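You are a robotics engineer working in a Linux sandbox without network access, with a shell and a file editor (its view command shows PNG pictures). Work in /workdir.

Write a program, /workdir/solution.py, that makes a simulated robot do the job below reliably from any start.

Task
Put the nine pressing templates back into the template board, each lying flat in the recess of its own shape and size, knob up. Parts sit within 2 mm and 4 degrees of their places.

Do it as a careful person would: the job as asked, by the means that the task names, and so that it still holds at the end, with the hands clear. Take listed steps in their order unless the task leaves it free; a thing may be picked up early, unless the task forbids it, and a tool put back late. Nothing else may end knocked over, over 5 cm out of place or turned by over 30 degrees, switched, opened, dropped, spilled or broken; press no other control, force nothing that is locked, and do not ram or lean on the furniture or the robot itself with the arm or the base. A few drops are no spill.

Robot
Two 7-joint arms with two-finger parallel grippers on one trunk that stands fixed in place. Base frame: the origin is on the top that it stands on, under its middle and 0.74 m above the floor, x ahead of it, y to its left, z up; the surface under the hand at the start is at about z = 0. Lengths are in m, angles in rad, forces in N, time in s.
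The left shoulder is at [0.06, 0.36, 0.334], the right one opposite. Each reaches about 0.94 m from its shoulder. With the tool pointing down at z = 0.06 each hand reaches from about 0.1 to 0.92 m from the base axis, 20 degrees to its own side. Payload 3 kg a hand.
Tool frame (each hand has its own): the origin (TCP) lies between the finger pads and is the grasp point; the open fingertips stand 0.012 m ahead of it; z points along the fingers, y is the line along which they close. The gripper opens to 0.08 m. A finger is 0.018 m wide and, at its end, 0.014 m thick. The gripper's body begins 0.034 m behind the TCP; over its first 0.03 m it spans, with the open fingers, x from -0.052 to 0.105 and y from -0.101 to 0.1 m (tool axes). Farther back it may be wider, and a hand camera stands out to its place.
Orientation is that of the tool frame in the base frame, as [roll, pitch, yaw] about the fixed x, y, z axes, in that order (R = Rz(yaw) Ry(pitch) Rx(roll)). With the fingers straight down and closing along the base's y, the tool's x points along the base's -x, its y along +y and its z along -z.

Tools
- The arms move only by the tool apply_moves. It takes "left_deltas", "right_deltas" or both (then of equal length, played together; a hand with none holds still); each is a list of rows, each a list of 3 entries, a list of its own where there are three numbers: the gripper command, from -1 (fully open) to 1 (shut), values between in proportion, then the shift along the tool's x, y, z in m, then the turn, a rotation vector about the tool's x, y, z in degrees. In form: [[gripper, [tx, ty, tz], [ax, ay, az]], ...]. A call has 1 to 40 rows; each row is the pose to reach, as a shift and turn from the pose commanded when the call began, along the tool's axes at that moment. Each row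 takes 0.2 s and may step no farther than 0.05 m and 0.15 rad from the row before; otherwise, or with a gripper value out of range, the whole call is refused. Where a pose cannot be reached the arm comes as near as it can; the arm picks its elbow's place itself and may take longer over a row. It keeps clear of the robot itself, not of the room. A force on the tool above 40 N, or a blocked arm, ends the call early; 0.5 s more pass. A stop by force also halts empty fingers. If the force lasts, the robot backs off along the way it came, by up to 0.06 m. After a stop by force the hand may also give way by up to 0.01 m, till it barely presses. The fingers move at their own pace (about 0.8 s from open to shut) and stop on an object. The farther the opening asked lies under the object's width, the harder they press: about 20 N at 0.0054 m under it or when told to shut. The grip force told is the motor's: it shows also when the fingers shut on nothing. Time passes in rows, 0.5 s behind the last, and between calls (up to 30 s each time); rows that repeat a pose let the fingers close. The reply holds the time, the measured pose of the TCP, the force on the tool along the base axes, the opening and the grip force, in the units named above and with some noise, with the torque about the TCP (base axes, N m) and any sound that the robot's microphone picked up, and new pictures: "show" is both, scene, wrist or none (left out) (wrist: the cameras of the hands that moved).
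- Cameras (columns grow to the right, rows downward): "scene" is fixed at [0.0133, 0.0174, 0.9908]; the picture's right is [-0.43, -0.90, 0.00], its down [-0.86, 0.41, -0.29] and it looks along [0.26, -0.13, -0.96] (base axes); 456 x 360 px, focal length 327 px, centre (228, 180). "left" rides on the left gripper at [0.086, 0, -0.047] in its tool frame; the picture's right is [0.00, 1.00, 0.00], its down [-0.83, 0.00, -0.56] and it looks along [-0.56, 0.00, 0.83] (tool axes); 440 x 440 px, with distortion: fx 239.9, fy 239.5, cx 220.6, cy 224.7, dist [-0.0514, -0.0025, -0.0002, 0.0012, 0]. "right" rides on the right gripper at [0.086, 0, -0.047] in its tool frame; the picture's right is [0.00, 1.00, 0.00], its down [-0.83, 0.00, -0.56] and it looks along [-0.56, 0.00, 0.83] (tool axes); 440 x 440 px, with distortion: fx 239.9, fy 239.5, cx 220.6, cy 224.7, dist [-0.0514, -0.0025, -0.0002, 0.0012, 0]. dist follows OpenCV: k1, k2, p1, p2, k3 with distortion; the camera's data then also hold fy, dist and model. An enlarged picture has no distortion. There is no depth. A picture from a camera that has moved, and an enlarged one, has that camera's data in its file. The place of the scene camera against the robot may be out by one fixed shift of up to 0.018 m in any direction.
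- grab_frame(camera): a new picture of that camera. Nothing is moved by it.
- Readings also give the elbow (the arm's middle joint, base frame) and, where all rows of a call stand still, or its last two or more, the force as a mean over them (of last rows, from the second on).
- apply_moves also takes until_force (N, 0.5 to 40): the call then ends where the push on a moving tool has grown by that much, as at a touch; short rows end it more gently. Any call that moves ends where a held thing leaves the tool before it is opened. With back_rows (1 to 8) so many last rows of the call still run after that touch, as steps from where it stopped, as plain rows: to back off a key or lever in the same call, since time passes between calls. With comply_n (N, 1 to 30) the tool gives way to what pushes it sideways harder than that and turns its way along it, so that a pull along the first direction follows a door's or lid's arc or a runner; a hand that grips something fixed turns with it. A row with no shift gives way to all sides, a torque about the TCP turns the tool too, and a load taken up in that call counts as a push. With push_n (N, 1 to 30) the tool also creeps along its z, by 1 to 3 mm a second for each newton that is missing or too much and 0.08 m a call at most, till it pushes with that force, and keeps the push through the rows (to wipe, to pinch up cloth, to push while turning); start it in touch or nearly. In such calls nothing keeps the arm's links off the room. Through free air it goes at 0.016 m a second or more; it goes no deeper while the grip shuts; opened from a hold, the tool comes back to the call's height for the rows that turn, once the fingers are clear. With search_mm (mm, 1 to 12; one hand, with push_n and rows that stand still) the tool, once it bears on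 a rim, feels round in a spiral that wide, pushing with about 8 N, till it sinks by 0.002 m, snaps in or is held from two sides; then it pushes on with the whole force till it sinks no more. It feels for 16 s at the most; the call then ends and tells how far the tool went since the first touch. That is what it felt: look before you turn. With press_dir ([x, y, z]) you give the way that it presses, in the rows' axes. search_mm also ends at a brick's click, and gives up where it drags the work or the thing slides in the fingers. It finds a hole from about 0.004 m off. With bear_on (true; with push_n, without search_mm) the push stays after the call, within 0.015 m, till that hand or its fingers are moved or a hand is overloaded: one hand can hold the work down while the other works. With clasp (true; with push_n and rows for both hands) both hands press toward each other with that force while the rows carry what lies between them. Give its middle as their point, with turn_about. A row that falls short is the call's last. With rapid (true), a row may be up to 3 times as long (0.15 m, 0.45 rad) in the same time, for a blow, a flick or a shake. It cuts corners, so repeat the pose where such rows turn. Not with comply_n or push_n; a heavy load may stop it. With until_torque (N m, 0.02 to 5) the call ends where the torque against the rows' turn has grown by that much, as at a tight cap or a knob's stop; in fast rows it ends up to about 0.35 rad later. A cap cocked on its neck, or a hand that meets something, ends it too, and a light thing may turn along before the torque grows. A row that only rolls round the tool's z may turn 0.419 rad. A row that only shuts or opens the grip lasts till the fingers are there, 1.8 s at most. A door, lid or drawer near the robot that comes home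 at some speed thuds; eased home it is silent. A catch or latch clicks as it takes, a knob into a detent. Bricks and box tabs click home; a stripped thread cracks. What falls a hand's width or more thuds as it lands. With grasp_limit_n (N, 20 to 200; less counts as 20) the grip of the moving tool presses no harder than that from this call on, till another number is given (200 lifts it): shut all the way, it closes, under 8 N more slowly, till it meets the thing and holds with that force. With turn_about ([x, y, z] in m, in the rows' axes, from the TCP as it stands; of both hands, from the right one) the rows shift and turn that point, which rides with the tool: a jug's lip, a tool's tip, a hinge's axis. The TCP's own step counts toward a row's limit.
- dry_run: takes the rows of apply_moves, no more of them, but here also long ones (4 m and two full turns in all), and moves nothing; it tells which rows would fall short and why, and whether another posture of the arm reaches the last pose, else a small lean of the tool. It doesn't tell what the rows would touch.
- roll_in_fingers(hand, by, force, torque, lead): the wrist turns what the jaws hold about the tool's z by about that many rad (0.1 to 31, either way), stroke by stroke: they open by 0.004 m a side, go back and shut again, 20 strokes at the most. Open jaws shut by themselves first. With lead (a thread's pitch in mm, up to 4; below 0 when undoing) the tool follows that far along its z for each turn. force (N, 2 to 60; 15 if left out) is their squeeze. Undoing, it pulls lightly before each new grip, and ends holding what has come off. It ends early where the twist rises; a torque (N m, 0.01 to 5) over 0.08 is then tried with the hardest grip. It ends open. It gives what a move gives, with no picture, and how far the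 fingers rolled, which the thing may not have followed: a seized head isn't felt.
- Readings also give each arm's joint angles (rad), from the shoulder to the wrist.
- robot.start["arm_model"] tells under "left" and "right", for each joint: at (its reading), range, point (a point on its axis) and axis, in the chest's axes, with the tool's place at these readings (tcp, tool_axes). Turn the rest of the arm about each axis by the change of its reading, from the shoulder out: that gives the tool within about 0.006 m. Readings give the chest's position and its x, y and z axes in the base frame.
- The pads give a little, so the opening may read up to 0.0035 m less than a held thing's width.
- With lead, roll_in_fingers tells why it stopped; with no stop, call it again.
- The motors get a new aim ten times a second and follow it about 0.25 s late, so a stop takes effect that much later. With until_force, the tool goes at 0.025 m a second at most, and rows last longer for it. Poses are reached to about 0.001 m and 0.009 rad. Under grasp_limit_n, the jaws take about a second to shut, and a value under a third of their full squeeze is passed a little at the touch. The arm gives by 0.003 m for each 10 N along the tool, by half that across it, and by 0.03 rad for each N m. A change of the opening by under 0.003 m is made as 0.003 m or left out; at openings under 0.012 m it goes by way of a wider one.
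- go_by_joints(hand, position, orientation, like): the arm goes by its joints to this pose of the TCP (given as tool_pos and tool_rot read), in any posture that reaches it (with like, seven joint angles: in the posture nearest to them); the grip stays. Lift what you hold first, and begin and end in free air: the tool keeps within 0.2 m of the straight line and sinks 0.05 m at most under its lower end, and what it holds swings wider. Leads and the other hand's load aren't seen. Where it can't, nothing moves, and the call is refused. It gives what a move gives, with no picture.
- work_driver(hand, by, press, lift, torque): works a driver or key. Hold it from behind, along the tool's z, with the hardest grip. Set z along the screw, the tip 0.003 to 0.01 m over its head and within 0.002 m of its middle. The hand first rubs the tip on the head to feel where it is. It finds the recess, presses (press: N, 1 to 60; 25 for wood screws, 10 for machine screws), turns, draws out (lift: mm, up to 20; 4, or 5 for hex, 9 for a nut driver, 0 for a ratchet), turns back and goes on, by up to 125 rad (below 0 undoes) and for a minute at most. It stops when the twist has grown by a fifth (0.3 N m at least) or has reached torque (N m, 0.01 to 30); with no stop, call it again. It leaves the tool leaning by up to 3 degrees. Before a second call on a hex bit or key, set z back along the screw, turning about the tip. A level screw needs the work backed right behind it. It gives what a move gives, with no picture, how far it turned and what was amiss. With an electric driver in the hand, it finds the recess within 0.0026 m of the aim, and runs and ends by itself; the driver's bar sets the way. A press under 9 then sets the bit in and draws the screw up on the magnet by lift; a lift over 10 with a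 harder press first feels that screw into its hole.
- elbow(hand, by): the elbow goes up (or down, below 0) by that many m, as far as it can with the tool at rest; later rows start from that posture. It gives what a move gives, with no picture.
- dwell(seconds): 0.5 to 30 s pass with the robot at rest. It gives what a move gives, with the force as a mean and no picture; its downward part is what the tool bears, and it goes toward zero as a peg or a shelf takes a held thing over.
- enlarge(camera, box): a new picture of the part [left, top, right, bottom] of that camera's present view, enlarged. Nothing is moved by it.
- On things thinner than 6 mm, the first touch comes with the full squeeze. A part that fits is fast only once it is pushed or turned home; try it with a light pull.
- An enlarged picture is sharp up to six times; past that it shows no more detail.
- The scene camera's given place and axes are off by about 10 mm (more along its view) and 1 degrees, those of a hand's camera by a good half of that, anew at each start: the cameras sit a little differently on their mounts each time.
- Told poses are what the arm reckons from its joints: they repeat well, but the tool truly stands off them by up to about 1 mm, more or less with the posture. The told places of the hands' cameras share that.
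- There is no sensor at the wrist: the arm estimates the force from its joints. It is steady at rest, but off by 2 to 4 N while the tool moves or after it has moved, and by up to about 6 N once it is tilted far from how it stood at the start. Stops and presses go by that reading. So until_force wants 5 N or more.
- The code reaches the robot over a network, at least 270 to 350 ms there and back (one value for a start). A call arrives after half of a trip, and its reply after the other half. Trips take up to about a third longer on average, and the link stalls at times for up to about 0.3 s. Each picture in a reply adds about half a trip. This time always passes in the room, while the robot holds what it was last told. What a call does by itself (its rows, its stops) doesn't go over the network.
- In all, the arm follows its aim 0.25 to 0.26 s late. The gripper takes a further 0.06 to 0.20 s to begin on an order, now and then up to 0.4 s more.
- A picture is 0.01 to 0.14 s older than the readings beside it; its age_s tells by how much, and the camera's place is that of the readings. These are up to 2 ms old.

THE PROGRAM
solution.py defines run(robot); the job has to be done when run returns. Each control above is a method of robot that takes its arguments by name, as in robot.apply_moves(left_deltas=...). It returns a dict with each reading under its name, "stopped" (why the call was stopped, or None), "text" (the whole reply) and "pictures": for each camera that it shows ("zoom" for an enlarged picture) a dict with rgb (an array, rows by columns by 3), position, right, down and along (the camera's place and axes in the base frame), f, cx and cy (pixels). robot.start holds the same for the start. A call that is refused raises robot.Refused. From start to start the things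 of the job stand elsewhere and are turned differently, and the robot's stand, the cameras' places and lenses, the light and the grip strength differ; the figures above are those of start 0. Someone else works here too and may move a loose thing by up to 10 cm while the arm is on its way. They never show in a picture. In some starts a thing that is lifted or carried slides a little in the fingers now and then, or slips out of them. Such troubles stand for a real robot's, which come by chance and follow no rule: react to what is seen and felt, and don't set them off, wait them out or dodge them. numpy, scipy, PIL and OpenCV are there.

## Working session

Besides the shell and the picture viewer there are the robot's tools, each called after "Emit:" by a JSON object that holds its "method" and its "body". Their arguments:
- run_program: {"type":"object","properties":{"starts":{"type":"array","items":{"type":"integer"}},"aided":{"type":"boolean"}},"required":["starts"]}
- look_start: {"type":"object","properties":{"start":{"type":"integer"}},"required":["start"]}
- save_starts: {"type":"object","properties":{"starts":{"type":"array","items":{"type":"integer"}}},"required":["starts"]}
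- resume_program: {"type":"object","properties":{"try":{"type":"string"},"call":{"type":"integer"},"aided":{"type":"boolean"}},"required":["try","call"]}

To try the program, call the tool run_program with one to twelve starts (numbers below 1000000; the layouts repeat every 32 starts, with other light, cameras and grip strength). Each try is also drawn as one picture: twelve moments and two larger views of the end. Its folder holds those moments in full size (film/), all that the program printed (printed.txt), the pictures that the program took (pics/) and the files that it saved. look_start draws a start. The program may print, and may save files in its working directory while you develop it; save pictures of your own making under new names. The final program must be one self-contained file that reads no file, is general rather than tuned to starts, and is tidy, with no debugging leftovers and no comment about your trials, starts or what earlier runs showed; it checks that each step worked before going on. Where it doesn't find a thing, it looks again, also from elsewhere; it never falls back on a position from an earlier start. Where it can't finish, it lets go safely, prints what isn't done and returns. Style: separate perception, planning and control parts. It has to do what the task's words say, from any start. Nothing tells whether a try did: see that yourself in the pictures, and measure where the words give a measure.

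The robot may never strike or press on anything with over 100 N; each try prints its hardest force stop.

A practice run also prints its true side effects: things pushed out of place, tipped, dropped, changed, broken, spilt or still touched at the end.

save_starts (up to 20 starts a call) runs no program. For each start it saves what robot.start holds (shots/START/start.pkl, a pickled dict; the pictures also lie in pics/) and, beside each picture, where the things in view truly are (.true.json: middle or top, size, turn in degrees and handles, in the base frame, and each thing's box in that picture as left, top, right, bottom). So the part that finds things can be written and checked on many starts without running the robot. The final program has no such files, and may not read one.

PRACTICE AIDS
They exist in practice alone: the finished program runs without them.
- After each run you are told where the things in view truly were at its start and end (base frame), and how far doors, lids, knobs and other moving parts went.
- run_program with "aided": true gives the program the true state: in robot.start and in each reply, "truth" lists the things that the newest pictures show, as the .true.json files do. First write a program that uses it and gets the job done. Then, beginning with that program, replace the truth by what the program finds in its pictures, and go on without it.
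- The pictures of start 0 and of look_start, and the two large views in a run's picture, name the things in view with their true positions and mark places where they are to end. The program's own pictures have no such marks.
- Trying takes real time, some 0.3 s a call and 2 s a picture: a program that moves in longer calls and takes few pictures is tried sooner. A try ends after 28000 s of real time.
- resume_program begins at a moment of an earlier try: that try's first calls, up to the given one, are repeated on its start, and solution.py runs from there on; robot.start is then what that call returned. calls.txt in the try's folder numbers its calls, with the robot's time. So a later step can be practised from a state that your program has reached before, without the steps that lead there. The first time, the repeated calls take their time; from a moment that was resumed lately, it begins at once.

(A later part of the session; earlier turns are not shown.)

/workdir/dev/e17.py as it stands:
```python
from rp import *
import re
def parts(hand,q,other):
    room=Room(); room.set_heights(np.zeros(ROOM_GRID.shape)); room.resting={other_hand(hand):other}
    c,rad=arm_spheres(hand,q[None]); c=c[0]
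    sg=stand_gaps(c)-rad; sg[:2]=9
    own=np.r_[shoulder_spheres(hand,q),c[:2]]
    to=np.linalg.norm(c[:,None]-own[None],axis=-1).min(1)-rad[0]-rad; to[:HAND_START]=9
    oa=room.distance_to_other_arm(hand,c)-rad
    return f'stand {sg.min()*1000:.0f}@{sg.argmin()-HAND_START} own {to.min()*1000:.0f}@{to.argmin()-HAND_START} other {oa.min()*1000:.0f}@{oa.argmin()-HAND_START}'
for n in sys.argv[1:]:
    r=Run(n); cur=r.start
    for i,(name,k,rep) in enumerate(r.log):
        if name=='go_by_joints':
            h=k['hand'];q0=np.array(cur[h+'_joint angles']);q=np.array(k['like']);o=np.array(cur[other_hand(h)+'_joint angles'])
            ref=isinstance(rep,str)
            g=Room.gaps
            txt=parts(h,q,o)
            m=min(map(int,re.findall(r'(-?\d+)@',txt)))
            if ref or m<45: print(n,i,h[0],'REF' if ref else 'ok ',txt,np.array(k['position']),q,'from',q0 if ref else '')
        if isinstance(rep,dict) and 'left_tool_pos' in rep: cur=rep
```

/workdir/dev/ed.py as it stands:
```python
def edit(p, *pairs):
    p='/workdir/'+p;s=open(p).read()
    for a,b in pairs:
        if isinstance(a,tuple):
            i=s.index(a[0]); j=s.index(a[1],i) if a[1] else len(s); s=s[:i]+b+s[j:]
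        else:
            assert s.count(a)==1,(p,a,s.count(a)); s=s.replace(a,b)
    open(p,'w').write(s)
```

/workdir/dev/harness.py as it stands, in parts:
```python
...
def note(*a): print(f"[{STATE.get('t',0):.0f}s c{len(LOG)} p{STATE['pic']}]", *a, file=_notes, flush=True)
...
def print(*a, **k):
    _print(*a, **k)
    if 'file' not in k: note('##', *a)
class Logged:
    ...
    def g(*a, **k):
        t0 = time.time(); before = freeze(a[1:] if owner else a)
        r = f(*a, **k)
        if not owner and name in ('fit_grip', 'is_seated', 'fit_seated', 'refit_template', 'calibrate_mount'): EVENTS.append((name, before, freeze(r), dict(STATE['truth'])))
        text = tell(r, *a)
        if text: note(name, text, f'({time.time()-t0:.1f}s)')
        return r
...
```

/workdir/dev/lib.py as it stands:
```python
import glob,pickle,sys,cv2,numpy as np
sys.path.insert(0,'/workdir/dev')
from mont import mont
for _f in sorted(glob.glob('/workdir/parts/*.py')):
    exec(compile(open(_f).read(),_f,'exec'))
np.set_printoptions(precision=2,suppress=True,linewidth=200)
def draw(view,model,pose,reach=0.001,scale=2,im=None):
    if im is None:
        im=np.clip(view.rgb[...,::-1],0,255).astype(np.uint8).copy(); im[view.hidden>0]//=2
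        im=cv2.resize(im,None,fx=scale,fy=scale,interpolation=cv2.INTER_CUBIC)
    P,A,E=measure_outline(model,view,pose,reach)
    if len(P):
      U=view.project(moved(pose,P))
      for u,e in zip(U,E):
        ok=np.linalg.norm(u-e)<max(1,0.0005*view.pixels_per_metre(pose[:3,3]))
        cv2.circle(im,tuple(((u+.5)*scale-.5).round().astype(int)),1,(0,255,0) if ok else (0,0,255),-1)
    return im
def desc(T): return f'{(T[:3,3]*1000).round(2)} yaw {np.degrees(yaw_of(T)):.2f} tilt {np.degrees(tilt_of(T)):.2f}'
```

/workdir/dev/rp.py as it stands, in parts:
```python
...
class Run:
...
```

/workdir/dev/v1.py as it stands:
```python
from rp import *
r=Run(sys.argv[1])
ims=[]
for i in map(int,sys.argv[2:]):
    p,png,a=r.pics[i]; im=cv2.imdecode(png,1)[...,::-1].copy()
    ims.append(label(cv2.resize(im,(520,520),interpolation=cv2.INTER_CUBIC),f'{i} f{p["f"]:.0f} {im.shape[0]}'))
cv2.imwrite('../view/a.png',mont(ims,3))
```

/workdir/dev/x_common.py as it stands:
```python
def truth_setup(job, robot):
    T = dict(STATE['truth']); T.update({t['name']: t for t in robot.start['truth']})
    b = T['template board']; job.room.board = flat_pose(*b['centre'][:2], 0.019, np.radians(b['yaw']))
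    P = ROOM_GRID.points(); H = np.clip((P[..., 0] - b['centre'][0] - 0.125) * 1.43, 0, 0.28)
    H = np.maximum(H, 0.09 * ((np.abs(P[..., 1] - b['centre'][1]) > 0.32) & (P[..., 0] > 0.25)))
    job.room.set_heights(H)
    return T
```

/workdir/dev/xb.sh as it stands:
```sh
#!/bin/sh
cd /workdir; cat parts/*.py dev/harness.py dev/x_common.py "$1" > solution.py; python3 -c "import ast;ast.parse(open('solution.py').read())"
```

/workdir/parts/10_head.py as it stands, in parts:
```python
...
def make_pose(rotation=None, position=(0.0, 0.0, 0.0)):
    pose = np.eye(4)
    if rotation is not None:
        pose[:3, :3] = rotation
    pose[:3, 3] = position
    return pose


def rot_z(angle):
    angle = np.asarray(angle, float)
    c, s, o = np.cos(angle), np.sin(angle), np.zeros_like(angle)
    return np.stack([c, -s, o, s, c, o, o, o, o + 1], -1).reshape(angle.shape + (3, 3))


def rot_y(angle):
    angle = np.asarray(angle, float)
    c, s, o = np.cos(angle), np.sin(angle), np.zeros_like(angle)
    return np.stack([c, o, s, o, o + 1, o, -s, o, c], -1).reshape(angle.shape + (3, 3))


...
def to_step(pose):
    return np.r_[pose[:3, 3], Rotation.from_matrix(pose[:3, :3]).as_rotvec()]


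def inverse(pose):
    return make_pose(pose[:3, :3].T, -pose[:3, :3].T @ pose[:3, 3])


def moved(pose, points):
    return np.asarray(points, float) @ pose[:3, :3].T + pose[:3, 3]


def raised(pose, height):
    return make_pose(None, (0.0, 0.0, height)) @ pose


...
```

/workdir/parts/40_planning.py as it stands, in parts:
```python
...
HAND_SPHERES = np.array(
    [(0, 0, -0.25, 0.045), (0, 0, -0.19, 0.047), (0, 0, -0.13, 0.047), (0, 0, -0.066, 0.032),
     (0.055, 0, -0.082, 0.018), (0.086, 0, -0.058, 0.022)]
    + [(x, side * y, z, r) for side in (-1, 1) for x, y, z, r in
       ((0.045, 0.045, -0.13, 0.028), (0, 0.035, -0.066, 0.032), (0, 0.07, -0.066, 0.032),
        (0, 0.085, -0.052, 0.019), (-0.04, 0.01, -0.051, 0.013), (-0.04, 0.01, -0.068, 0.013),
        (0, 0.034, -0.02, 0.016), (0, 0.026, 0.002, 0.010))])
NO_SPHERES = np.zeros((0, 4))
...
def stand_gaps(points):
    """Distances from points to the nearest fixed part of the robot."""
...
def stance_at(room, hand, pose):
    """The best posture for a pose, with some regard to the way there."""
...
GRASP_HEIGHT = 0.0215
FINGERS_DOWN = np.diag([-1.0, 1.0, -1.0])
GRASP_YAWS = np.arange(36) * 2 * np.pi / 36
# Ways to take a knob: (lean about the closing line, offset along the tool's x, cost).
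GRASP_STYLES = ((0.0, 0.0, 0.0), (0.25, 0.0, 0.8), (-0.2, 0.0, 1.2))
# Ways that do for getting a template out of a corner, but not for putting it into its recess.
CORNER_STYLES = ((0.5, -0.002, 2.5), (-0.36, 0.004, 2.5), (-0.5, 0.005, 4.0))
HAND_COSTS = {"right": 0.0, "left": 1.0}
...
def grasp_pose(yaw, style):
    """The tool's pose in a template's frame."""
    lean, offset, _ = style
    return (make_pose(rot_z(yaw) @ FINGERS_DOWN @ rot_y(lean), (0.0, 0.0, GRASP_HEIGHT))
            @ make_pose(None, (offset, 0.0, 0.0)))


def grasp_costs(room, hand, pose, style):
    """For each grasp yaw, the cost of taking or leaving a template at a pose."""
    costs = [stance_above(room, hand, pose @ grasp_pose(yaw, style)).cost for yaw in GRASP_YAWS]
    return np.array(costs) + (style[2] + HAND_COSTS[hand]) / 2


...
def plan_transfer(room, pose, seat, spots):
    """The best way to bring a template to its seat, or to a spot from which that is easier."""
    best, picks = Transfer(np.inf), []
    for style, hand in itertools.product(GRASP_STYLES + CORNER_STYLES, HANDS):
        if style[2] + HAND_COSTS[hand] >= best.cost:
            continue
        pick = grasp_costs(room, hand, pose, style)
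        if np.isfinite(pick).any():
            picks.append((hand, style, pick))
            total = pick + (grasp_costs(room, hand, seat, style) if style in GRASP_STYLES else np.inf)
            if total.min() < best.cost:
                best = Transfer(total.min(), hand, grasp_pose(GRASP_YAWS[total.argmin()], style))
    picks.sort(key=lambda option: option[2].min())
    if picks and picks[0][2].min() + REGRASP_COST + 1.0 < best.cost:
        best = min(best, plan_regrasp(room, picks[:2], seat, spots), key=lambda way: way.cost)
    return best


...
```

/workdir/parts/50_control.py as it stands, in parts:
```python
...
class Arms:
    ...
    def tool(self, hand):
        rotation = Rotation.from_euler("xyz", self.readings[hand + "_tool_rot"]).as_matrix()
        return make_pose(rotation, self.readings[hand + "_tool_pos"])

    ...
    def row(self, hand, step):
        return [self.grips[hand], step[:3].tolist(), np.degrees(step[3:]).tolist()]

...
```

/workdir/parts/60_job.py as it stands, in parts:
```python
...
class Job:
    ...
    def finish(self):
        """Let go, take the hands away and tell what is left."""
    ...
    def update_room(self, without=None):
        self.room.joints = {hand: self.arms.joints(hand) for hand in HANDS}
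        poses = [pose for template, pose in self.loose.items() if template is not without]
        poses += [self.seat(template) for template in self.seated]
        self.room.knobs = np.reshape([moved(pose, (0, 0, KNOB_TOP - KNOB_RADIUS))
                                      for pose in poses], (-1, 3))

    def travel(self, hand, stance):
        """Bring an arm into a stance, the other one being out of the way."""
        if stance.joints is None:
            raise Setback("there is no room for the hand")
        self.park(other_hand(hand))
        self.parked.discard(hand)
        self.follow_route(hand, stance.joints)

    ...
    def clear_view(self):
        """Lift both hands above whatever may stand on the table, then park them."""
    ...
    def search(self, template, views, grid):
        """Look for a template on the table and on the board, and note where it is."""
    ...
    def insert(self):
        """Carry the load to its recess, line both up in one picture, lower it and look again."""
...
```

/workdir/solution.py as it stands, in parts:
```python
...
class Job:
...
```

```bash
cd /workdir; cat runs/015_start24/notes.txt | cut -c1-200 | head -120
```

```text
[86s c60 p18] calibrate_mount [ 5.   3.7 -7. ] [ 0.4 -0.4 -0.2] board [ 397.7 -135.1   18.8] y-88.5 t0.0 [(0.9, 748), (0.9, 747), (0.94, 689), (0.96, 662), (0.72, 551), (0.71, 589)] (1.5s)
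[118s c69 p21] calibrate_mount [ 4.7  3.8 -7.1] [ 0.5 -0.4 -0.2] board [ 397.6 -135.9   18.7] y-88.5 t0.0 [(0.73, 601), (0.67, 546), (0.68, 560), (0.9, 748), (0.92, 717), (0.73, 609)] (2.0s)
[118s c69 p21] search small pocket [ 490.9 -331.8   -0.1] y133.5 t0.1 (2.2s)
[118s c69 p21] search medium pocket [89.5 -3.2 -0.5] y88.6 t0.3 (0.7s)
[118s c69 p21] search large pocket [ 189.8 -355.8    1.7] y159.5 t0.7 (0.9s)
[118s c69 p21] search red collar [ 229.3 -215.1   -0. ] y-97.7 t0.2 (1.3s)
[118s c69 p21] search round pocket [407.3 113.6  -0.2] y169.4 t0.3 (0.7s)
[118s c69 p21] search green collar [216.7   9.1   0.1] y-162.9 t0.2 (0.8s)
[118s c69 p21] search cuff [ 300.7 -360.3   -1.2] y67.3 t0.3 (6.4s)
[118s c69 p21] search placket [ 150.9 -204.    -0.7] y104.9 t0.4 (5.1s)
[118s c69 p21] search flap [329.4  57.6   0.3] y-125.8 t0.4 (0.8s)
[118s c69 p21] plan medium pocket inf None lean 0.00 spot None (0.5s)
[118s c69 p21] plan green collar 0.4 right lean 0.00 spot None (0.7s)
[155s c73 p22] refit_template green collar sup 1.00 n115 [216.3   8.3   0.6] y-162.6 t0.0 TRUE [217.  10.  12.] y-163.0 t0 (0.1s)
[167s c81 p23] fit_grip green collar sup 1.00 n60 change [ 0.1 -0.   0. ] [ 0.  -0.  -0.1] w0.0144 (0.0s)
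[176s c85 p24] fit_grip green collar sup 1.00 n59 change [0.1 0.  0. ] [-0.   0.   0.1] w0.0144 (0.0s)
[176s c85 p24] sight_board [ 397.8 -136.    18.8] y-88.5 t0.0 sup 0.86 n236 (0.1s)
[186s c91 p24] stopped apply_moves stopped in row 7 (right hand): the force on the tool changed by as much as was a
[186s c91 p24] lower height 0.5 off [ 0.1 -0.3  0.5] [-0.1 -0.3 -0.1] F[0.1, -0.7, -1.0] q[ 0.35  0.26  0.02  2.79 -0.04  0.09  1.78] (13.8s)
[191s c95 p25] sight_board [ 397.6 -136.2   18.8] y-88.5 t0.1 sup 0.85 n157 (0.0s)
[191s c95 p25] is_seated green collar True sup 1.00 n116 [ 0.3  0.1 -0.1] [-0.  -0.1 -0.2] tilt 0.5 TRUE [ 399. -223.   26.] y-89.0 t0 (0.0s)
[191s c95 p25] ## green collar: in its recess
[191s c95 p25] plan round pocket 0.8 right lean 0.00 spot None (1.0s)
[203s c99 p26] refit_template round pocket sup 1.00 n126 [407.4 112.9   0.3] y169.1 t0.0 TRUE [408. 113.  12.] y169.0 t0 (0.1s)
[217s c109 p27] fit_grip round pocket sup 1.00 n73 change [-0.  -0.4  0.3] [0.2 0.1 0.1] w0.0144 (0.0s)
[226s c113 p28] fit_grip round pocket sup 1.00 n74 change [-0.4  0.2  0.3] [ 0.  0. -0.] w0.0144 (0.0s)
[226s c113 p28] sight_board [ 398.  -135.8   19. ] y-88.5 t0.1 sup 0.71 n184 (0.1s)
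[236s c119 p28] lower height 0.4 off [ 0.2 -0.1  0.4] [ 0.  -0.   0.3] F[-1.0, -1.0, 4.1] q[ 0.47  0.32  0.09  2.66 -0.12  0.17  1.17] (13.0s)
[241s c123 p29] sight_board [ 397.8 -136.1   19.1] y-88.5 t0.1 sup 0.86 n178 (0.0s)
[241s c123 p29] is_seated round pocket True sup 1.00 n126 [0.  0.3 0.2] [0.1 0.  0.1] tilt 0.5 TRUE [ 398. -136.   26.] y-88.0 t0 (0.1s)
[241s c123 p29] ## round pocket: in its recess
[241s c123 p29] plan flap 1.2 right lean 0.25 spot None (1.7s)
[247s c126 p30] refit_template flap sup 1.00 n108 [329.8  57.3   0.9] y-125.8 t0.0 TRUE [329.  58.  12.] y-126.0 t0 (0.1s)
[260s c135 p31] fit_grip flap sup 1.00 n52 change [ 0.2 -0.2 -0.2] [-0.   0.   0.2] w0.0144 (0.0s)
[266s c139 p32] fit_grip flap sup 1.00 n53 change [-0.3  0.2 -0.1] [ 0.2  0.  -0.2] w0.0144 (0.0s)
[266s c139 p32] sight_board [ 398.  -135.7   18.5] y-88.5 t0.0 sup 0.67 n219 (0.1s)
[275s c145 p32] stopped apply_moves stopped in row 8 (right hand): the force on the tool changed by as much as was a
[275s c145 p32] lower height 0.4 off [0.1 0.1 0.4] [-0.3  0.1 -0.2] F[1.2, 0.6, 1.4] q[ 0.2   0.18  0.22  2.84 -0.19  0.38  0.07] (13.5s)
[280s c149 p33] sight_board [ 398.1 -135.7   18.7] y-88.6 t0.0 sup 0.79 n82 (0.0s)
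[280s c149 p33] is_seated flap True sup 1.00 n108 [0.1 0.3 0.2] [-0.  -0.  -0.1] tilt 0.6 TRUE [ 326. -226.   26.] y-89.0 t0 (0.0s)
[280s c149 p33] ## flap: in its recess
[280s c149 p33] plan small pocket 2.2 right lean 0.00 spot None (1.2s)
[287s c153 p34] refit_template small pocket sup 0.99 n81 [ 491.4 -332.1    0.6] y134.0 t0.0 TRUE [ 491. -332.   12.] y134.0 t0 (0.1s)
[297s c160 p35] fit_grip small pocket sup 1.00 n52 change [ 0.1 -0.1  0.4] [ 0.1 -0.1  0.2] w0.0144 (0.0s)
[303s c164 p36] fit_grip small pocket sup 0.96 n50 change [-0.   0.   0.3] [-0.1  0.2 -0.2] w0.0144 (0.0s)
[303s c164 p36] sight_board [ 397.1 -135.8   18.6] y-88.5 t0.1 sup 0.90 n228 (0.1s)
[309s c167 p36] lower height 0.7 off [-0.4  0.5  0.7] [ 0.1  0.2 -0.1] F[-1.4, -3.0, 4.4] q[ 0.45  0.49  0.18  2.31 -0.23  0.36 -1.48] (8.1s)
[314s c171 p37] sight_board [ 397.4 -135.8   18.5] y-88.4 t0.0 sup 0.96 n171 (0.0s)
[314s c171 p37] is_seated small pocket True sup 0.98 n80 [-0.5  0.1  0.5] [-0.   0.  -0.2] tilt 0.2 TRUE [470. -46.  26.] y-89.0 t0 (0.0s)
[314s c171 p37] ## small pocket: in its recess
[314s c171 p37] plan red collar 1.4 left lean 0.00 spot None (2.3s)
[336s c182 p40] calibrate_mount [-1.8  1.8 -0.5] [ 0.4 -0.6 -0.1] board [ 397.6 -135.6   18.7] y-88.5 t0.0 [(0.67, 367), (0.74, 385), (0.7, 376)] (0.3s)
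[349s c187 p41] refit_template red collar sup 1.00 n108 [ 228.9 -214.8   -0.2] y-98.0 t0.0 TRUE [ 228. -216.   12.] y-98.0 t0 (0.0s)
[363s c197 p42] fit_grip red collar sup 1.00 n60 change [ 0.4 -0.7  0.6] [-0.2 -0.  -0.2] w0.0142 (0.0s)
[368s c201 p43] fit_grip red collar sup 0.97 n60 change [ 0.3  0.3 -0. ] [-0.  -0.1 -0.2] w0.0142 (0.0s)
[368s c201 p43] sight_board [ 397.4 -136.1   18.8] y-88.6 t0.2 sup 0.85 n151 (0.0s)
[377s c207 p43] stopped apply_moves stopped in row 9 (left hand): the force on the tool changed by as much as was as
[377s c207 p43] lower height 0.1 off [-0.2 -0.   0.1] [-0.2  0.1 -0. ] F[-1.0, -0.6, 1.3] q[ 0.62  0.52  0.22  2.26 -0.3   0.39 -3.23] (13.2s)
[383s c211 p44] sight_board [ 397.5 -136.2   18.9] y-88.6 t0.2 sup 0.94 n102 (0.0s)
[383s c211 p44] is_seated red collar True sup 1.00 n108 [-0.7  0.2 -0.3] [0.1 0.  0.3] tilt 0.5 TRUE [395. -49.  26.] y-88.0 t0 (0.1s)
[383s c211 p44] ## red collar: in its recess
[383s c211 p44] plan cuff 1.6 left lean 0.00 spot None (2.7s)
[391s c215 p45] refit_template cuff sup 0.97 n112 [ 301.4 -360.8    0.6] y67.4 t6.3 TRUE [ 301. -360.   12.] y67.0 t0 (0.1s)
[406s c225 p46] fit_grip cuff sup 0.82 n72 change [ 0.3  0.8 -0.2] [-5.7  0.1  0.2] w0.0144 (0.2s)
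[414s c229 p47] fit_grip cuff sup 0.99 n88 change [-0.4 -0.6  0. ] [ 0.  -0.1  0. ] w0.0146 (0.0s)
[414s c229 p47] sight_board [ 397.2 -135.6   19.3] y-88.5 t0.0 sup 0.62 n194 (0.0s)
[424s c235 p47] lower height -0.1 off [ 0.3  0.8 -0.1] [0.1 0.1 0.1] F[0.3, -0.7, 5.7] q[ 0.89  0.43  0.07  2.43 -0.48  0.25  1.28] (14.4s)
[430s c239 p48] sight_board [ 398.8 -135.6   18.9] y-88.6 t0.1 sup 0.73 n95 (0.0s)
[430s c239 p48] is_seated cuff True sup 0.76 n87 [ 0.4 -0.3 -0.1] [ 0.  -0.   0.1] tilt 0.0 TRUE [322. -50.  26.] y-88.0 t0 (0.1s)
[430s c239 p48] ## cuff: in its recess
[430s c239 p48] plan placket 2.4 left lean 0.25 spot None (2.5s)
[442s c243 p49] refit_template placket sup 1.00 n118 [ 150.3 -203.2   -0.5] y105.4 t0.0 TRUE [ 151. -204.   12.] y106.0 t0 (0.1s)
[456s c253 p50] fit_grip placket sup 1.00 n62 change [-0.7  0.4  0.7] [ 0.1 -0.1  0.1] w0.0142 (0.0s)
[464s c257 p51] fit_grip placket sup 0.98 n64 change [-0.4  0.  -0.1] [ 0.  -0.3 -0.1] w0.0142 (0.0s)
[464s c257 p51] sight_board [ 398.  -136.    18.4] y-88.7 t0.1 sup 0.77 n62 (0.0s)
[473s c263 p51] lower height 0.3 off [0.4 0.4 0.3] [ 0.3  0.2 -0.1] F[-0.7, -0.1, 5.7] q[ 1.02  0.65  0.09  1.93 -0.24  0.82 -0.27] (13.0s)
[481s c269 p53] ## placket: the board isn't seen where it was
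[486s c272 p54] search placket [ 325.5 -136.9   19.5] y-88.4 t0.1 (1.7s)
[486s c272 p54] plan placket 0.8 right lean 0.00 spot None (0.5s)
[498s c277 p55] sight_board [ 399.  -135.8   18. ] y-88.5 t0.0 sup 0.76 n76 (0.0s)
[498s c277 p55] is_seated placket True sup 1.00 n103 [ 0.8 -0.5  0.4] [-0.  -0.   0.1] tilt 0.7 TRUE [ 324. -139.   26.] y-88.0 t0 (0.1s)
[498s c277 p55] ## placket: in its recess
[498s c277 p55] plan large pocket 5.1 left lean 0.20 spot None (0.9s)
[507s c281 p55] REFUSED go_by_joints it found no way there; nothing moved
[507s c281 p55] ## large pocket: go_by_joints was refused: it found no way there; nothing moved
[507s c281 p55] plan large pocket 6.5 left lean 0.20 spot None (2.6s)
[507s c281 p55] ## large pocket: no route was found
[507s c281 p55] plan large pocket 6.6 left lean 0.20 spot None (2.6s)
[507s c282 p55] REFUSED go_by_joints it found no way there; nothing moved
[507s c282 p55] ## large pocket: go_by_joints was refused: it found no way there; nothing moved
[507s c282 p55] plan large pocket 7.0 left lean 0.36 spot [257.6  54.1   0. ] y130.0 t0.0 (2.6s)
[523s c285 p56] refit_template large pocket sup 1.00 n116 [ 190.3 -355.4    0.7] y159.6 t0.0 TRUE [ 191. -356.   12.] y160.0 t0 (0.0s)
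[523s c286 p56] DRY left hand would fall short: row 2 (row 2: the arm would meet the robot's body; short by 0.008 m and 0.0 rad; no clear posture reaches the last pose from here; it does with the tool
[523s c286 p56] ## large pocket: the hand can't go down from here
[523s c286 p56] plan large pocket 6.8 left lean 0.20 spot None (2.8s)
[523s c287 p56] REFUSED go_by_joints it found no way there; nothing moved
[523s c287 p56] ## large pocket: go_by_joints was refused: it found no way there; nothing moved
[523s c287 p56] plan large pocket 7.5 left lean 0.20 spot None (2.8s)
[523s c287 p56] ## large pocket: no route was found
[523s c287 p56] plan large pocket 7.5 left lean 0.36 spot [337.6  64.1   0. ] y160.0 t0.0 (2.8s)
[540s c291 p57] refit_template large pocket sup 1.00 n117 [ 190.2 -355.7    0.6] y159.5 t0.0 TRUE [ 191. -356.   12.] y160.0 t0 (0.0s)
[540s c292 p57] DRY left hand would fall short: row 2 (row 2: the arm would meet the robot's body; short by 0.007 m and 0.0 rad; no clear posture reaches the last pose from here; it does with the tool
[540s c292 p57] ## large pocket: the hand can't go down from here
[540s c292 p57] plan large pocket 7.7 left lean 0.36 spot [337.6  64.1   0. ] y110.0 t0.0 (3.2s)
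[546s c294 p57] REFUSED go_by_joints it found no way there; nothing moved
[546s c294 p57] ## large pocket: go_by_joints was refused: it found no way there; nothing moved
[546s c294 p57] plan medium pocket 9.1 right lean 0.50 spot [257.6  54.1   0. ] y110.0 t0.0 (4.0s)
[564s c300 p58] refit_template medium pocket sup 1.00 n101 [88.4 -3.6  0.7] y88.3 t0.0 TRUE [89. -3. 12.] y88.0 t0 (0.1s)
[584s c312 p58] lower height 0.5 off [ 0.1 -0.6  0.5] [ 0.  -0.  -0.1] F[0.4, -0.3, 4.9] q[ 0.59  0.61  0.44  2.17 -0.02  0.85 -2.63] (14.2s)
[588s c314 p58] plan medium pocket 0.3 right lean 0.00 spot None (0.4s)
[592s c317 p59] refit_template medium pocket sup 1.00 n111 [257.9  54.4   0.5] y110.2 t0.0 TRUE [258.  55.  12.] y110.0 t0 (0.0s)
[606s c327 p60] fit_grip medium pocket sup 1.00 n46 change [ 0.3  0.2 -0. ] [ 0. -0.  0.] w0.0142 (0.0s)
[614s c331 p61] fit_grip medium pocket sup 0.98 n46 change [-0.1 -0.   0.2] [-0.2  0.   0. ] w0.0142 (0.0s)
[614s c331 p61] sight_board [ 397.5 -136.2   18.9] y-88.3 t0.1 sup 0.95 n141 (0.0s)
[621s c335 p61] stopped apply_moves stopped in row 8 (right hand): the force on the tool changed by as much as was a
[621s c335 p61] lower height 0.1 off [0.4 0.3 0.1] [ 0.1  0.  -0.3] F[-0.9, -0.4, 0.5] q[ 0.36  0.41  0.11  2.47 -0.19  0.26  0.62] (10.7s)
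[626s c339 p62] sight_board [ 397.9 -135.9   18.7] y-88.4 t0.0 sup 0.97 n76 (0.0s)
[626s c339 p62] is_seated medium pocket True sup 1.00 n109 [ 0.3 -0.   0.5] [ 0.  -0.  -0.2] tilt 0.2 TRUE [ 472. -134.   26.] y-89.0 t0 (0.1s)
[626s c339 p62] ## medium pocket: in its recess
[636s c345 p64] fit_seated small pocket sup 0.99 n137 [-0.4  0.3  0.5] [-0.1 -0.1 -0.3] TRUE [470. -46.  26.] y-89.0 t0 (0.0s)
```

```bash
cd /workdir/dev; python3 v1.py 15_24 56 57 58 22 23 24; cat e20.py
```

```text
from rp import *
import re
from e17 import parts
for n in ('15_24','15_6'):
    r=Run(n); cur=r.start
    for i,(name,k,rep) in enumerate(r.log):
        if name=='dry_run':
            h='left' if 'left_deltas' in k else 'right'
            T0=make_pose(Rotation.from_euler('xyz',cur[h+'_tool_rot']).as_matrix(),cur[h+'_tool_pos']);q0=np.array(cur[h+'_joint angles']);o=np.array(cur[other_hand(h)+'_joint angles'])
            rows=[T0]+[T0@from_step(np.r_[x[1],np.radians(x[2])]) for x in k[h+'_deltas']]
            m=re.search(r'row (\d): .*?short by ([\d.]+) m',rep['text'])
            T=rows[-1]
            if m:
                j=int(m[1]);d=rows[j-1][:3,3]-rows[j][:3,3];T=make_pose(None,d/np.linalg.norm(d)*float(m[2]))@rows[j]
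            P=postures(h,T);q=P[np.abs(P-q0).max(1).argmin()]
            txt=parts(h,q,o)
            if m or min(map(int,re.findall(r'(-?\d+)@',txt)))<60: print(n,i,h[0],'SHORT' if m else 'ok   ',txt,T[:3,3]*1000,'z',T[:3,2],'x',T[:3,0],o[:2])
        if isinstance(rep,dict) and 'left_tool_pos' in rep: cur=rep
print(HAND_SPHERES.tolist())
```

View /workdir/view/a.png

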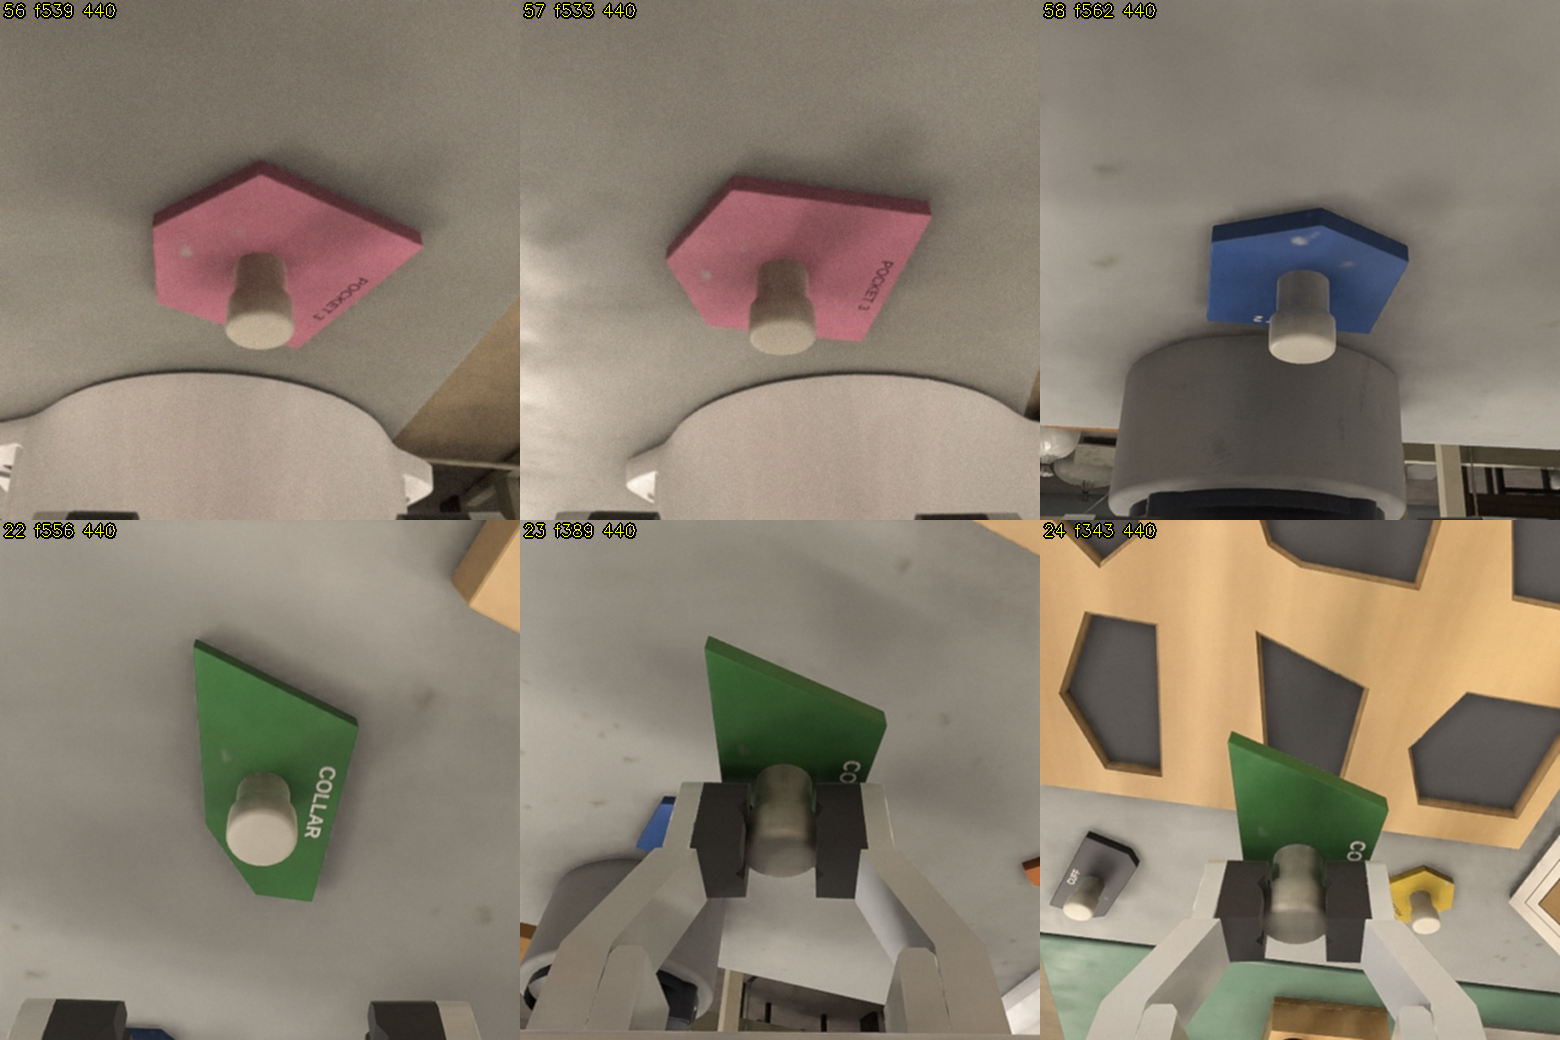

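```bash
cd /workdir/dev; cat > e21.py <<'E'
from rp import *
r=Run('15_24')
for i in range(297,315):
    n,k,rep=r.log[i]
    if isinstance(rep,dict) and 'right_tool_pos' in rep:
        T=make_pose(Rotation.from_euler('xyz',rep['right_tool_rot']).as_matrix(),rep['right_tool_pos'])
        print(i,n,T[:3,3]*1000,'x',T[:3,0],rep['right_force'],rep['right_ft_torque'],rep['right_gripper_width'],'corner z',moved(T,(0.105,0,-0.034))[2]*1000,rep['stopped'])
    else: print(i,n)
E
python3 e21.py; ls ../runs/015_start24/film; cat e17.py | head -30
```

```text
297 go_by_joints [129.6   2.9  83.8] x [ 0.86  0.13 -0.49] [0.5, 0.9, -0.2] [-0.28, 0.02, 0.34] 0.0384 corner z 62.43102605016764 None
298 dwell [129.7   3.   83.7] x [ 0.86  0.13 -0.49] [0.5, 0.9, -0.1] [-0.27, 0.01, 0.33] 0.0384 corner z 62.33102605016763 None
299 enlarge
300 dry_run
301 apply_moves [103.8  -1.6  39.6] x [ 0.87  0.13 -0.48] [2.3, -0.7, 1.6] [-0.02, 0.13, 0.16] 0.0384 corner z 19.20657717805443 None
302 apply_moves [93.  -2.8 20. ] x [ 0.87  0.12 -0.48] [1.5, -0.6, 2.6] [-0.12, 0.04, 0.31] 0.0384 corner z -0.3934228219455611 None
303 apply_moves [93.1 -2.7 20.2] x [ 0.87  0.12 -0.48] [1.7, -0.3, 1.4] [-0.04, 0.05, 0.27] 0.0144 corner z -0.19342282194556235 None
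304 apply_moves [127.4   2.1  84.6] x [ 0.87  0.12 -0.48] [0.3, -0.3, -1.7] [-0.16, 0.06, 0.19] 0.0144 corner z 64.20657717805443 None
305 go_by_joints [292.9  74.2  84.7] x [ 0.76  0.44 -0.48] [0.0, -0.2, 0.0] [-0.23, -0.07, 0.34] 0.0144 corner z 64.08949672735834 None
306 dry_run
307 apply_moves [260.8  56.5  34.3] x [ 0.76  0.43 -0.48] [0.2, 1.6, 0.9] [-0.27, -0.1, 0.3] 0.0144 corner z 13.906544557880784 None
308 apply_moves [262.1  57.   34.1] x [ 0.76  0.44 -0.48] [-0.6, 1.2, -0.3] [-0.28, -0.11, 0.28] 0.0144 corner z 13.706544557880784 None
309 apply_moves [262.7  56.1  34.9] x [ 0.76  0.44 -0.48] [-0.2, -1.0, 0.0] [-0.04, -0.03, 0.2] 0.0144 corner z 14.506544557880787 None
310 apply_moves [261.1  56.3  33.7] x [ 0.76  0.44 -0.47] [0.4, -0.6, -0.2] [-0.12, 0.01, 0.2] 0.0144 corner z 13.849132537430888 None
311 apply_moves [262.2  56.8  20. ] x [ 0.76  0.44 -0.48] [0.4, -0.3, 4.9] [-0.12, -0.12, 0.34] 0.0144 corner z -0.3934228219455681 None
312 apply_moves [262.1  56.7  20. ] x [ 0.76  0.44 -0.48] [0.3, 0.0, 0.9] [-0.13, -0.04, 0.32] 0.0384 corner z -0.6103160546934022 None
313 apply_moves [292.4  74.7  83.9] x [ 0.76  0.44 -0.48] [0.3, 0.7, -1.1] [-0.35, 0.04, 0.25] 0.0384 corner z 63.2896839453066 None
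314 go_by_joints [257.9  54.5  86.6] x [ 0.94  0.34 -0.  ] [-1.4, 0.2, 1.1] [-0.02, -0.28, 0.01] 0.0384 corner z 120.38988901884522 None
00_0s.png
01_21s.png
02_58s.png
03_82s.png
04_159s.png
05_201s.png
06_279s.png
07_348s.png
08_437s.png
09_546s.png
10_765s.png
11_891s.png
from rp import *
import re
def parts(hand,q,other):
    room=Room(); room.set_heights(np.zeros(ROOM_GRID.shape)); room.resting={other_hand(hand):other}
    c,rad=arm_spheres(hand,q[None]); c=c[0]
    sg=stand_gaps(c)-rad; sg[:2]=9
    own=np.r_[shoulder_spheres(hand,q),c[:2]]
    to=np.linalg.norm(c[:,None]-own[None],axis=-1).min(1)-rad[0]-rad; to[:HAND_START]=9
    oa=room.distance_to_other_arm(hand,c)-rad
    return f'stand {sg.min()*1000:.0f}@{sg.argmin()-HAND_START} own {to.min()*1000:.0f}@{to.argmin()-HAND_START} other {oa.min()*1000:.0f}@{oa.argmin()-HAND_START}'
for n in sys.argv[1:]:
    r=Run(n); cur=r.start
    for i,(name,k,rep) in enumerate(r.log):
        if name=='go_by_joints':
            h=k['hand'];q0=np.array(cur[h+'_joint angles']);q=np.array(k['like']);o=np.array(cur[other_hand(h)+'_joint angles'])
            ref=isinstance(rep,str)
            g=Room.gaps
            txt=parts(h,q,o)
            m=min(map(int,re.findall(r'(-?\d+)@',txt)))
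            if ref or m<45: print(n,i,h[0],'REF' if ref else 'ok ',txt,np.array(k['position']),q,'from',q0 if ref else '')
        if isinstance(rep,dict) and 'left_tool_pos' in rep: cur=rep
```

View /workdir/runs/015_start24/film.png

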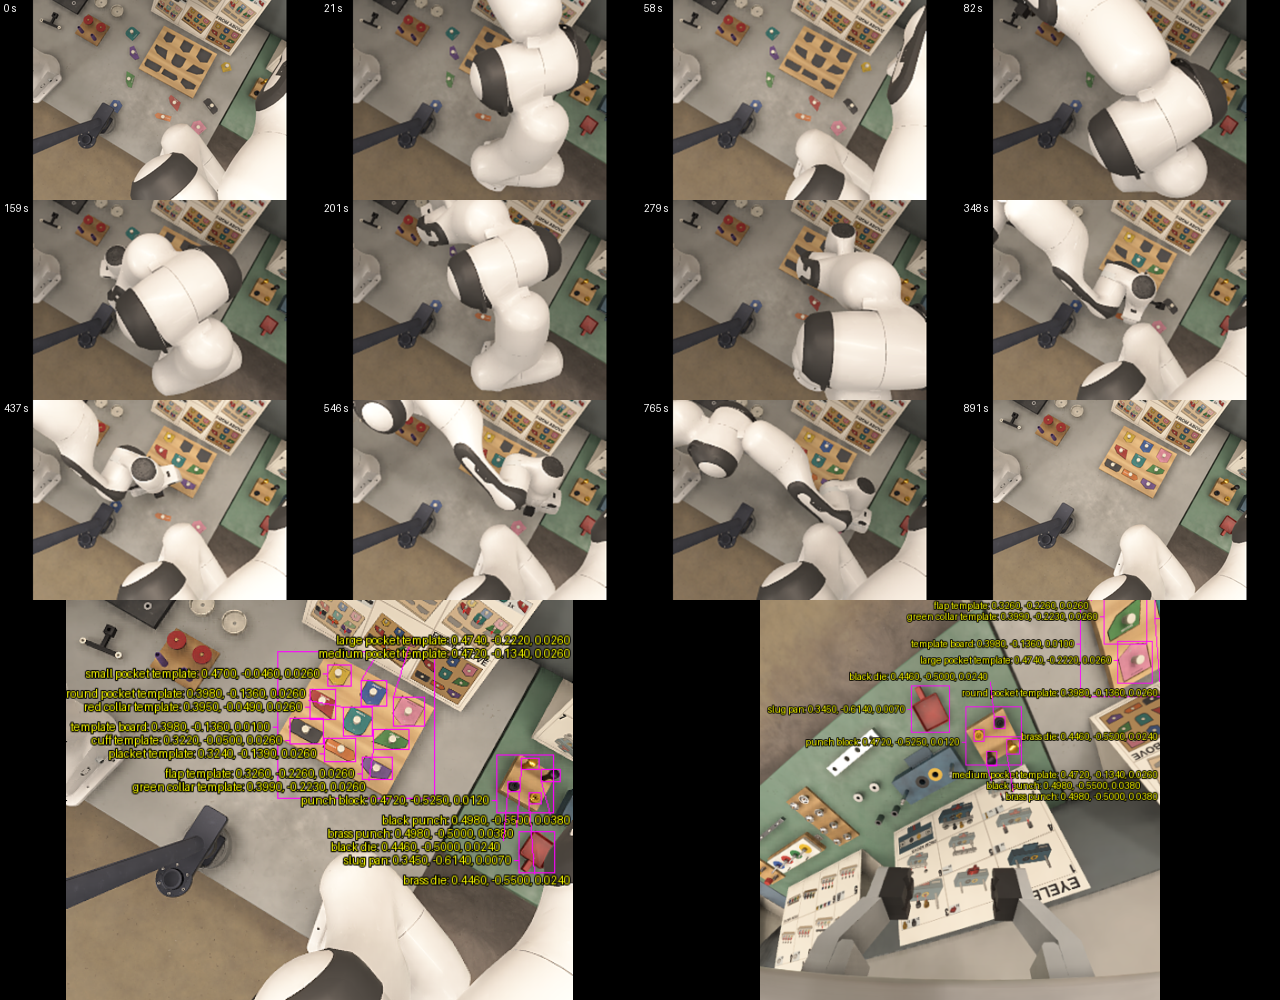

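```bash
cd /workdir; python3 - <<'E'
import sys; sys.path.insert(0,'dev')
from ed import edit
edit('parts/40_planning.py',
("        (0, 0.034, -0.02, 0.016), (0, 0.026, 0.002, 0.010))])","        (0.099, 0.012, -0.04, 0.0085), (0, 0.034, -0.02, 0.016), (0, 0.026, 0.002, 0.010))])"),
("""# Ways to take a knob: (lean about the closing line, offset along the tool's x, cost).
GRASP_STYLES = ((0.0, 0.0, 0.0), (0.25, 0.0, 0.8), (-0.2, 0.0, 1.2))""",
"""# Ways to take a knob: (lean about the closing line, offsets along the tool's x and z, cost).
GRASP_STYLES = ((0.0, 0.0, 0.0, 0.0), (0.25, 0.0, 0.0, 0.8), (-0.2, 0.0, 0.0, 1.2))"""),
("CORNER_STYLES = ((0.5, -0.002, 2.5), (-0.36, 0.004, 2.5), (-0.5, 0.005, 4.0))",
"""CORNER_STYLES = ((0.5, -0.002, 0.0, 2.5), (-0.36, 0.004, -0.002, 2.5), (0.9, 0.0, -0.004, 3.0),
                 (-0.5, 0.005, -0.005, 4.0), (1.05, 0.002, -0.006, 4.0))"""),
("""    lean, offset, _ = style
    return (make_pose(rot_z(yaw) @ FINGERS_DOWN @ rot_y(lean), (0.0, 0.0, GRASP_HEIGHT))
            @ make_pose(None, (offset, 0.0, 0.0)))""","""    lean, across, along, _ = style
    return (make_pose(rot_z(yaw) @ FINGERS_DOWN @ rot_y(lean), (0.0, 0.0, GRASP_HEIGHT))
            @ make_pose(None, (across, 0.0, along)))"""),
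("(style[2] + HAND_COSTS[hand]) / 2","(style[-1] + HAND_COSTS[hand]) / 2"),
("if style[2] + HAND_COSTS[hand] >= best.cost","if style[-1] + HAND_COSTS[hand] >= best.cost"))
E
cat > dev/e22.py <<'E'
import re
def _run(robot):
    job = Job(robot); job.clear_view(); truth_setup(job, robot)
    foot = np.array([0.057, -0.36, 0.0])
    for hand, styles in (('right', [(0.5,-0.002,0,0),(0.75,0,-0.004,0),(0.9,0,-0.004,0),(0.95,0,-0.005,0),(1.0,0.002,-0.006,0),(1.05,0.002,-0.006,0),(1.1,0.003,-0.006,0)]), ('left', [(-0.2,0,0,0),(-0.36,0.004,-0.002,0),(-0.45,0.005,-0.005,0),(-0.5,0.005,-0.005,0),(0.9,0,-0.004,0)])):
        for ang in ((0.35, 1.25, 1.57, -0.94) if hand == 'right' else (0.35, 1.2)):
            def grasp(r, style):
                p = make_pose(None, foot + rot_z(ang) @ (r, 0, 0))
                return min((p @ grasp_pose(ang + y, style) for y in (0, np.pi)), key=lambda T: T[:2, 2] @ (T[:2, 3] - foot[:2]))
            job.update_room()
            st = stance_at(job.room, hand, raised(grasp(0.18, styles[2]), 0.09))
            try: job.travel(hand, st)
            except Setback as e: note('fail', hand, ang, e); continue
            for style in styles:
                if hand == 'left' and style[0] > 0: continue
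                rows = [job.arms.row(hand, to_step(inverse(job.arms.tool(hand)) @ T)) for T in (raised(grasp(0.18, style), 0.09), grasp(0.175, style), grasp(0.105, style))]
                text = robot.dry_run(**{hand + '_deltas': rows})['text']
                m = re.search(r'row (\d): (.*?);.*?short by ([\d.]+) m', text)
                r = 0.105 + (float(m[3]) if m else 0)
                c = moved(grasp(r, style), HAND_SPHERES[:, :3]); g = stand_gaps(c) - HAND_SPHERES[:, 3]
                note(hand, ang, style, m and m[1], m and m[2][:40], f'r {r:.3f} gap {g.min()*1000:.1f} at', HAND_SPHERES[g.argmin()] * 1000, 'table', round((c[:, 2] - HAND_SPHERES[:, 3]).min() * 1000, 1))
    job.finish()
E
sh dev/xb.sh dev/e22.py; cat dev/lib.py
```

```text
import glob,pickle,sys,cv2,numpy as np
sys.path.insert(0,'/workdir/dev')
from mont import mont
for _f in sorted(glob.glob('/workdir/parts/*.py')):
    exec(compile(open(_f).read(),_f,'exec'))
np.set_printoptions(precision=2,suppress=True,linewidth=200)
def draw(view,model,pose,reach=0.001,scale=2,im=None):
    if im is None:
        im=np.clip(view.rgb[...,::-1],0,255).astype(np.uint8).copy(); im[view.hidden>0]//=2
        im=cv2.resize(im,None,fx=scale,fy=scale,interpolation=cv2.INTER_CUBIC)
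    P,A,E=measure_outline(model,view,pose,reach)
    if len(P):
      U=view.project(moved(pose,P))
      for u,e in zip(U,E):
        ok=np.linalg.norm(u-e)<max(1,0.0005*view.pixels_per_metre(pose[:3,3]))
        cv2.circle(im,tuple(((u+.5)*scale-.5).round().astype(int)),1,(0,255,0) if ok else (0,0,255),-1)
    return im
def desc(T): return f'{(T[:3,3]*1000).round(2)} yaw {np.degrees(yaw_of(T)):.2f} tilt {np.degrees(tilt_of(T)):.2f}'
```

Emit:
{"method": "run_program", "body": {"starts": [20], "aided": true}}

```text
start 20: the program ran to its end; ended at 55 s after 55 calls; force stops 0; side effects: none; picture: runs/016_start20/film.png
truly, at the start (base frame, m): template board middle [0.399, -0.123, 0.01], turned -88.0 degrees; cuff template middle [0.543, -0.394, 0.012], turned -4.0 degrees; placket template middle [0.151, -0.06, 0.012], turned 68.0 degrees; flap template middle [0.26, 0.067, 0.012], turned -95.0 degrees; red collar template middle [0.193, -0.207, 0.012], turned -100.0 degrees; round pocket template middle [0.495, 0.075, 0.012], turned 2.0 degrees; green collar template middle [0.367, 0.113, 0.012], turned -166.0 degrees; small pocket template middle [0.443, -0.358, 0.012], turned 5.0 degrees; medium pocket template middle [0.207, 0.158, 0.012], turned 167.0 degrees; large pocket template middle [0.176, -0.318, 0.012], turned 175.0 degrees; brass punch middle [0.498, -0.5, 0.038], turned -90.0 degrees; black punch middle [0.498, -0.55, 0.038], turned -90.0 degrees; template leaflet middle [0.64, -0.102, 0.133], turned -92.0 degrees; black die middle [0.446, -0.5, 0.024], turned -90.0 degrees; punch block middle [0.472, -0.525, 0.012], turned -90.0 degrees; brass die middle [0.446, -0.55, 0.024], turned -90.0 degrees
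truly, at the end (base frame, m): template board middle [0.399, -0.123, 0.01], turned -88.0 degrees; cuff template middle [0.543, -0.394, 0.012], turned -4.0 degrees; placket template middle [0.151, -0.06, 0.012], turned 68.0 degrees; flap template middle [0.26, 0.067, 0.012], turned -95.0 degrees; red collar template middle [0.193, -0.207, 0.012], turned -100.0 degrees; round pocket template middle [0.495, 0.075, 0.012], turned 2.0 degrees; green collar template middle [0.367, 0.113, 0.012], turned -166.0 degrees; small pocket template middle [0.443, -0.358, 0.012], turned 5.0 degrees; medium pocket template middle [0.207, 0.158, 0.012], turned 167.0 degrees; large pocket template middle [0.176, -0.318, 0.012], turned 175.0 degrees; black punch middle [0.498, -0.55, 0.038], turned -90.0 degrees; brass punch middle [0.498, -0.5, 0.038], turned -90.0 degrees; brass die middle [0.446, -0.55, 0.024], turned -90.0 degrees; black die middle [0.446, -0.5, 0.024], turned -90.0 degrees; punch block middle [0.472, -0.525, 0.012], turned -90.0 degrees; slug pan middle [0.345, -0.614, 0.007], turned -96.0 degrees
Not done: small pocket, medium pocket, large pocket, red collar, round pocket, green collar, cuff, placket, flap
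```

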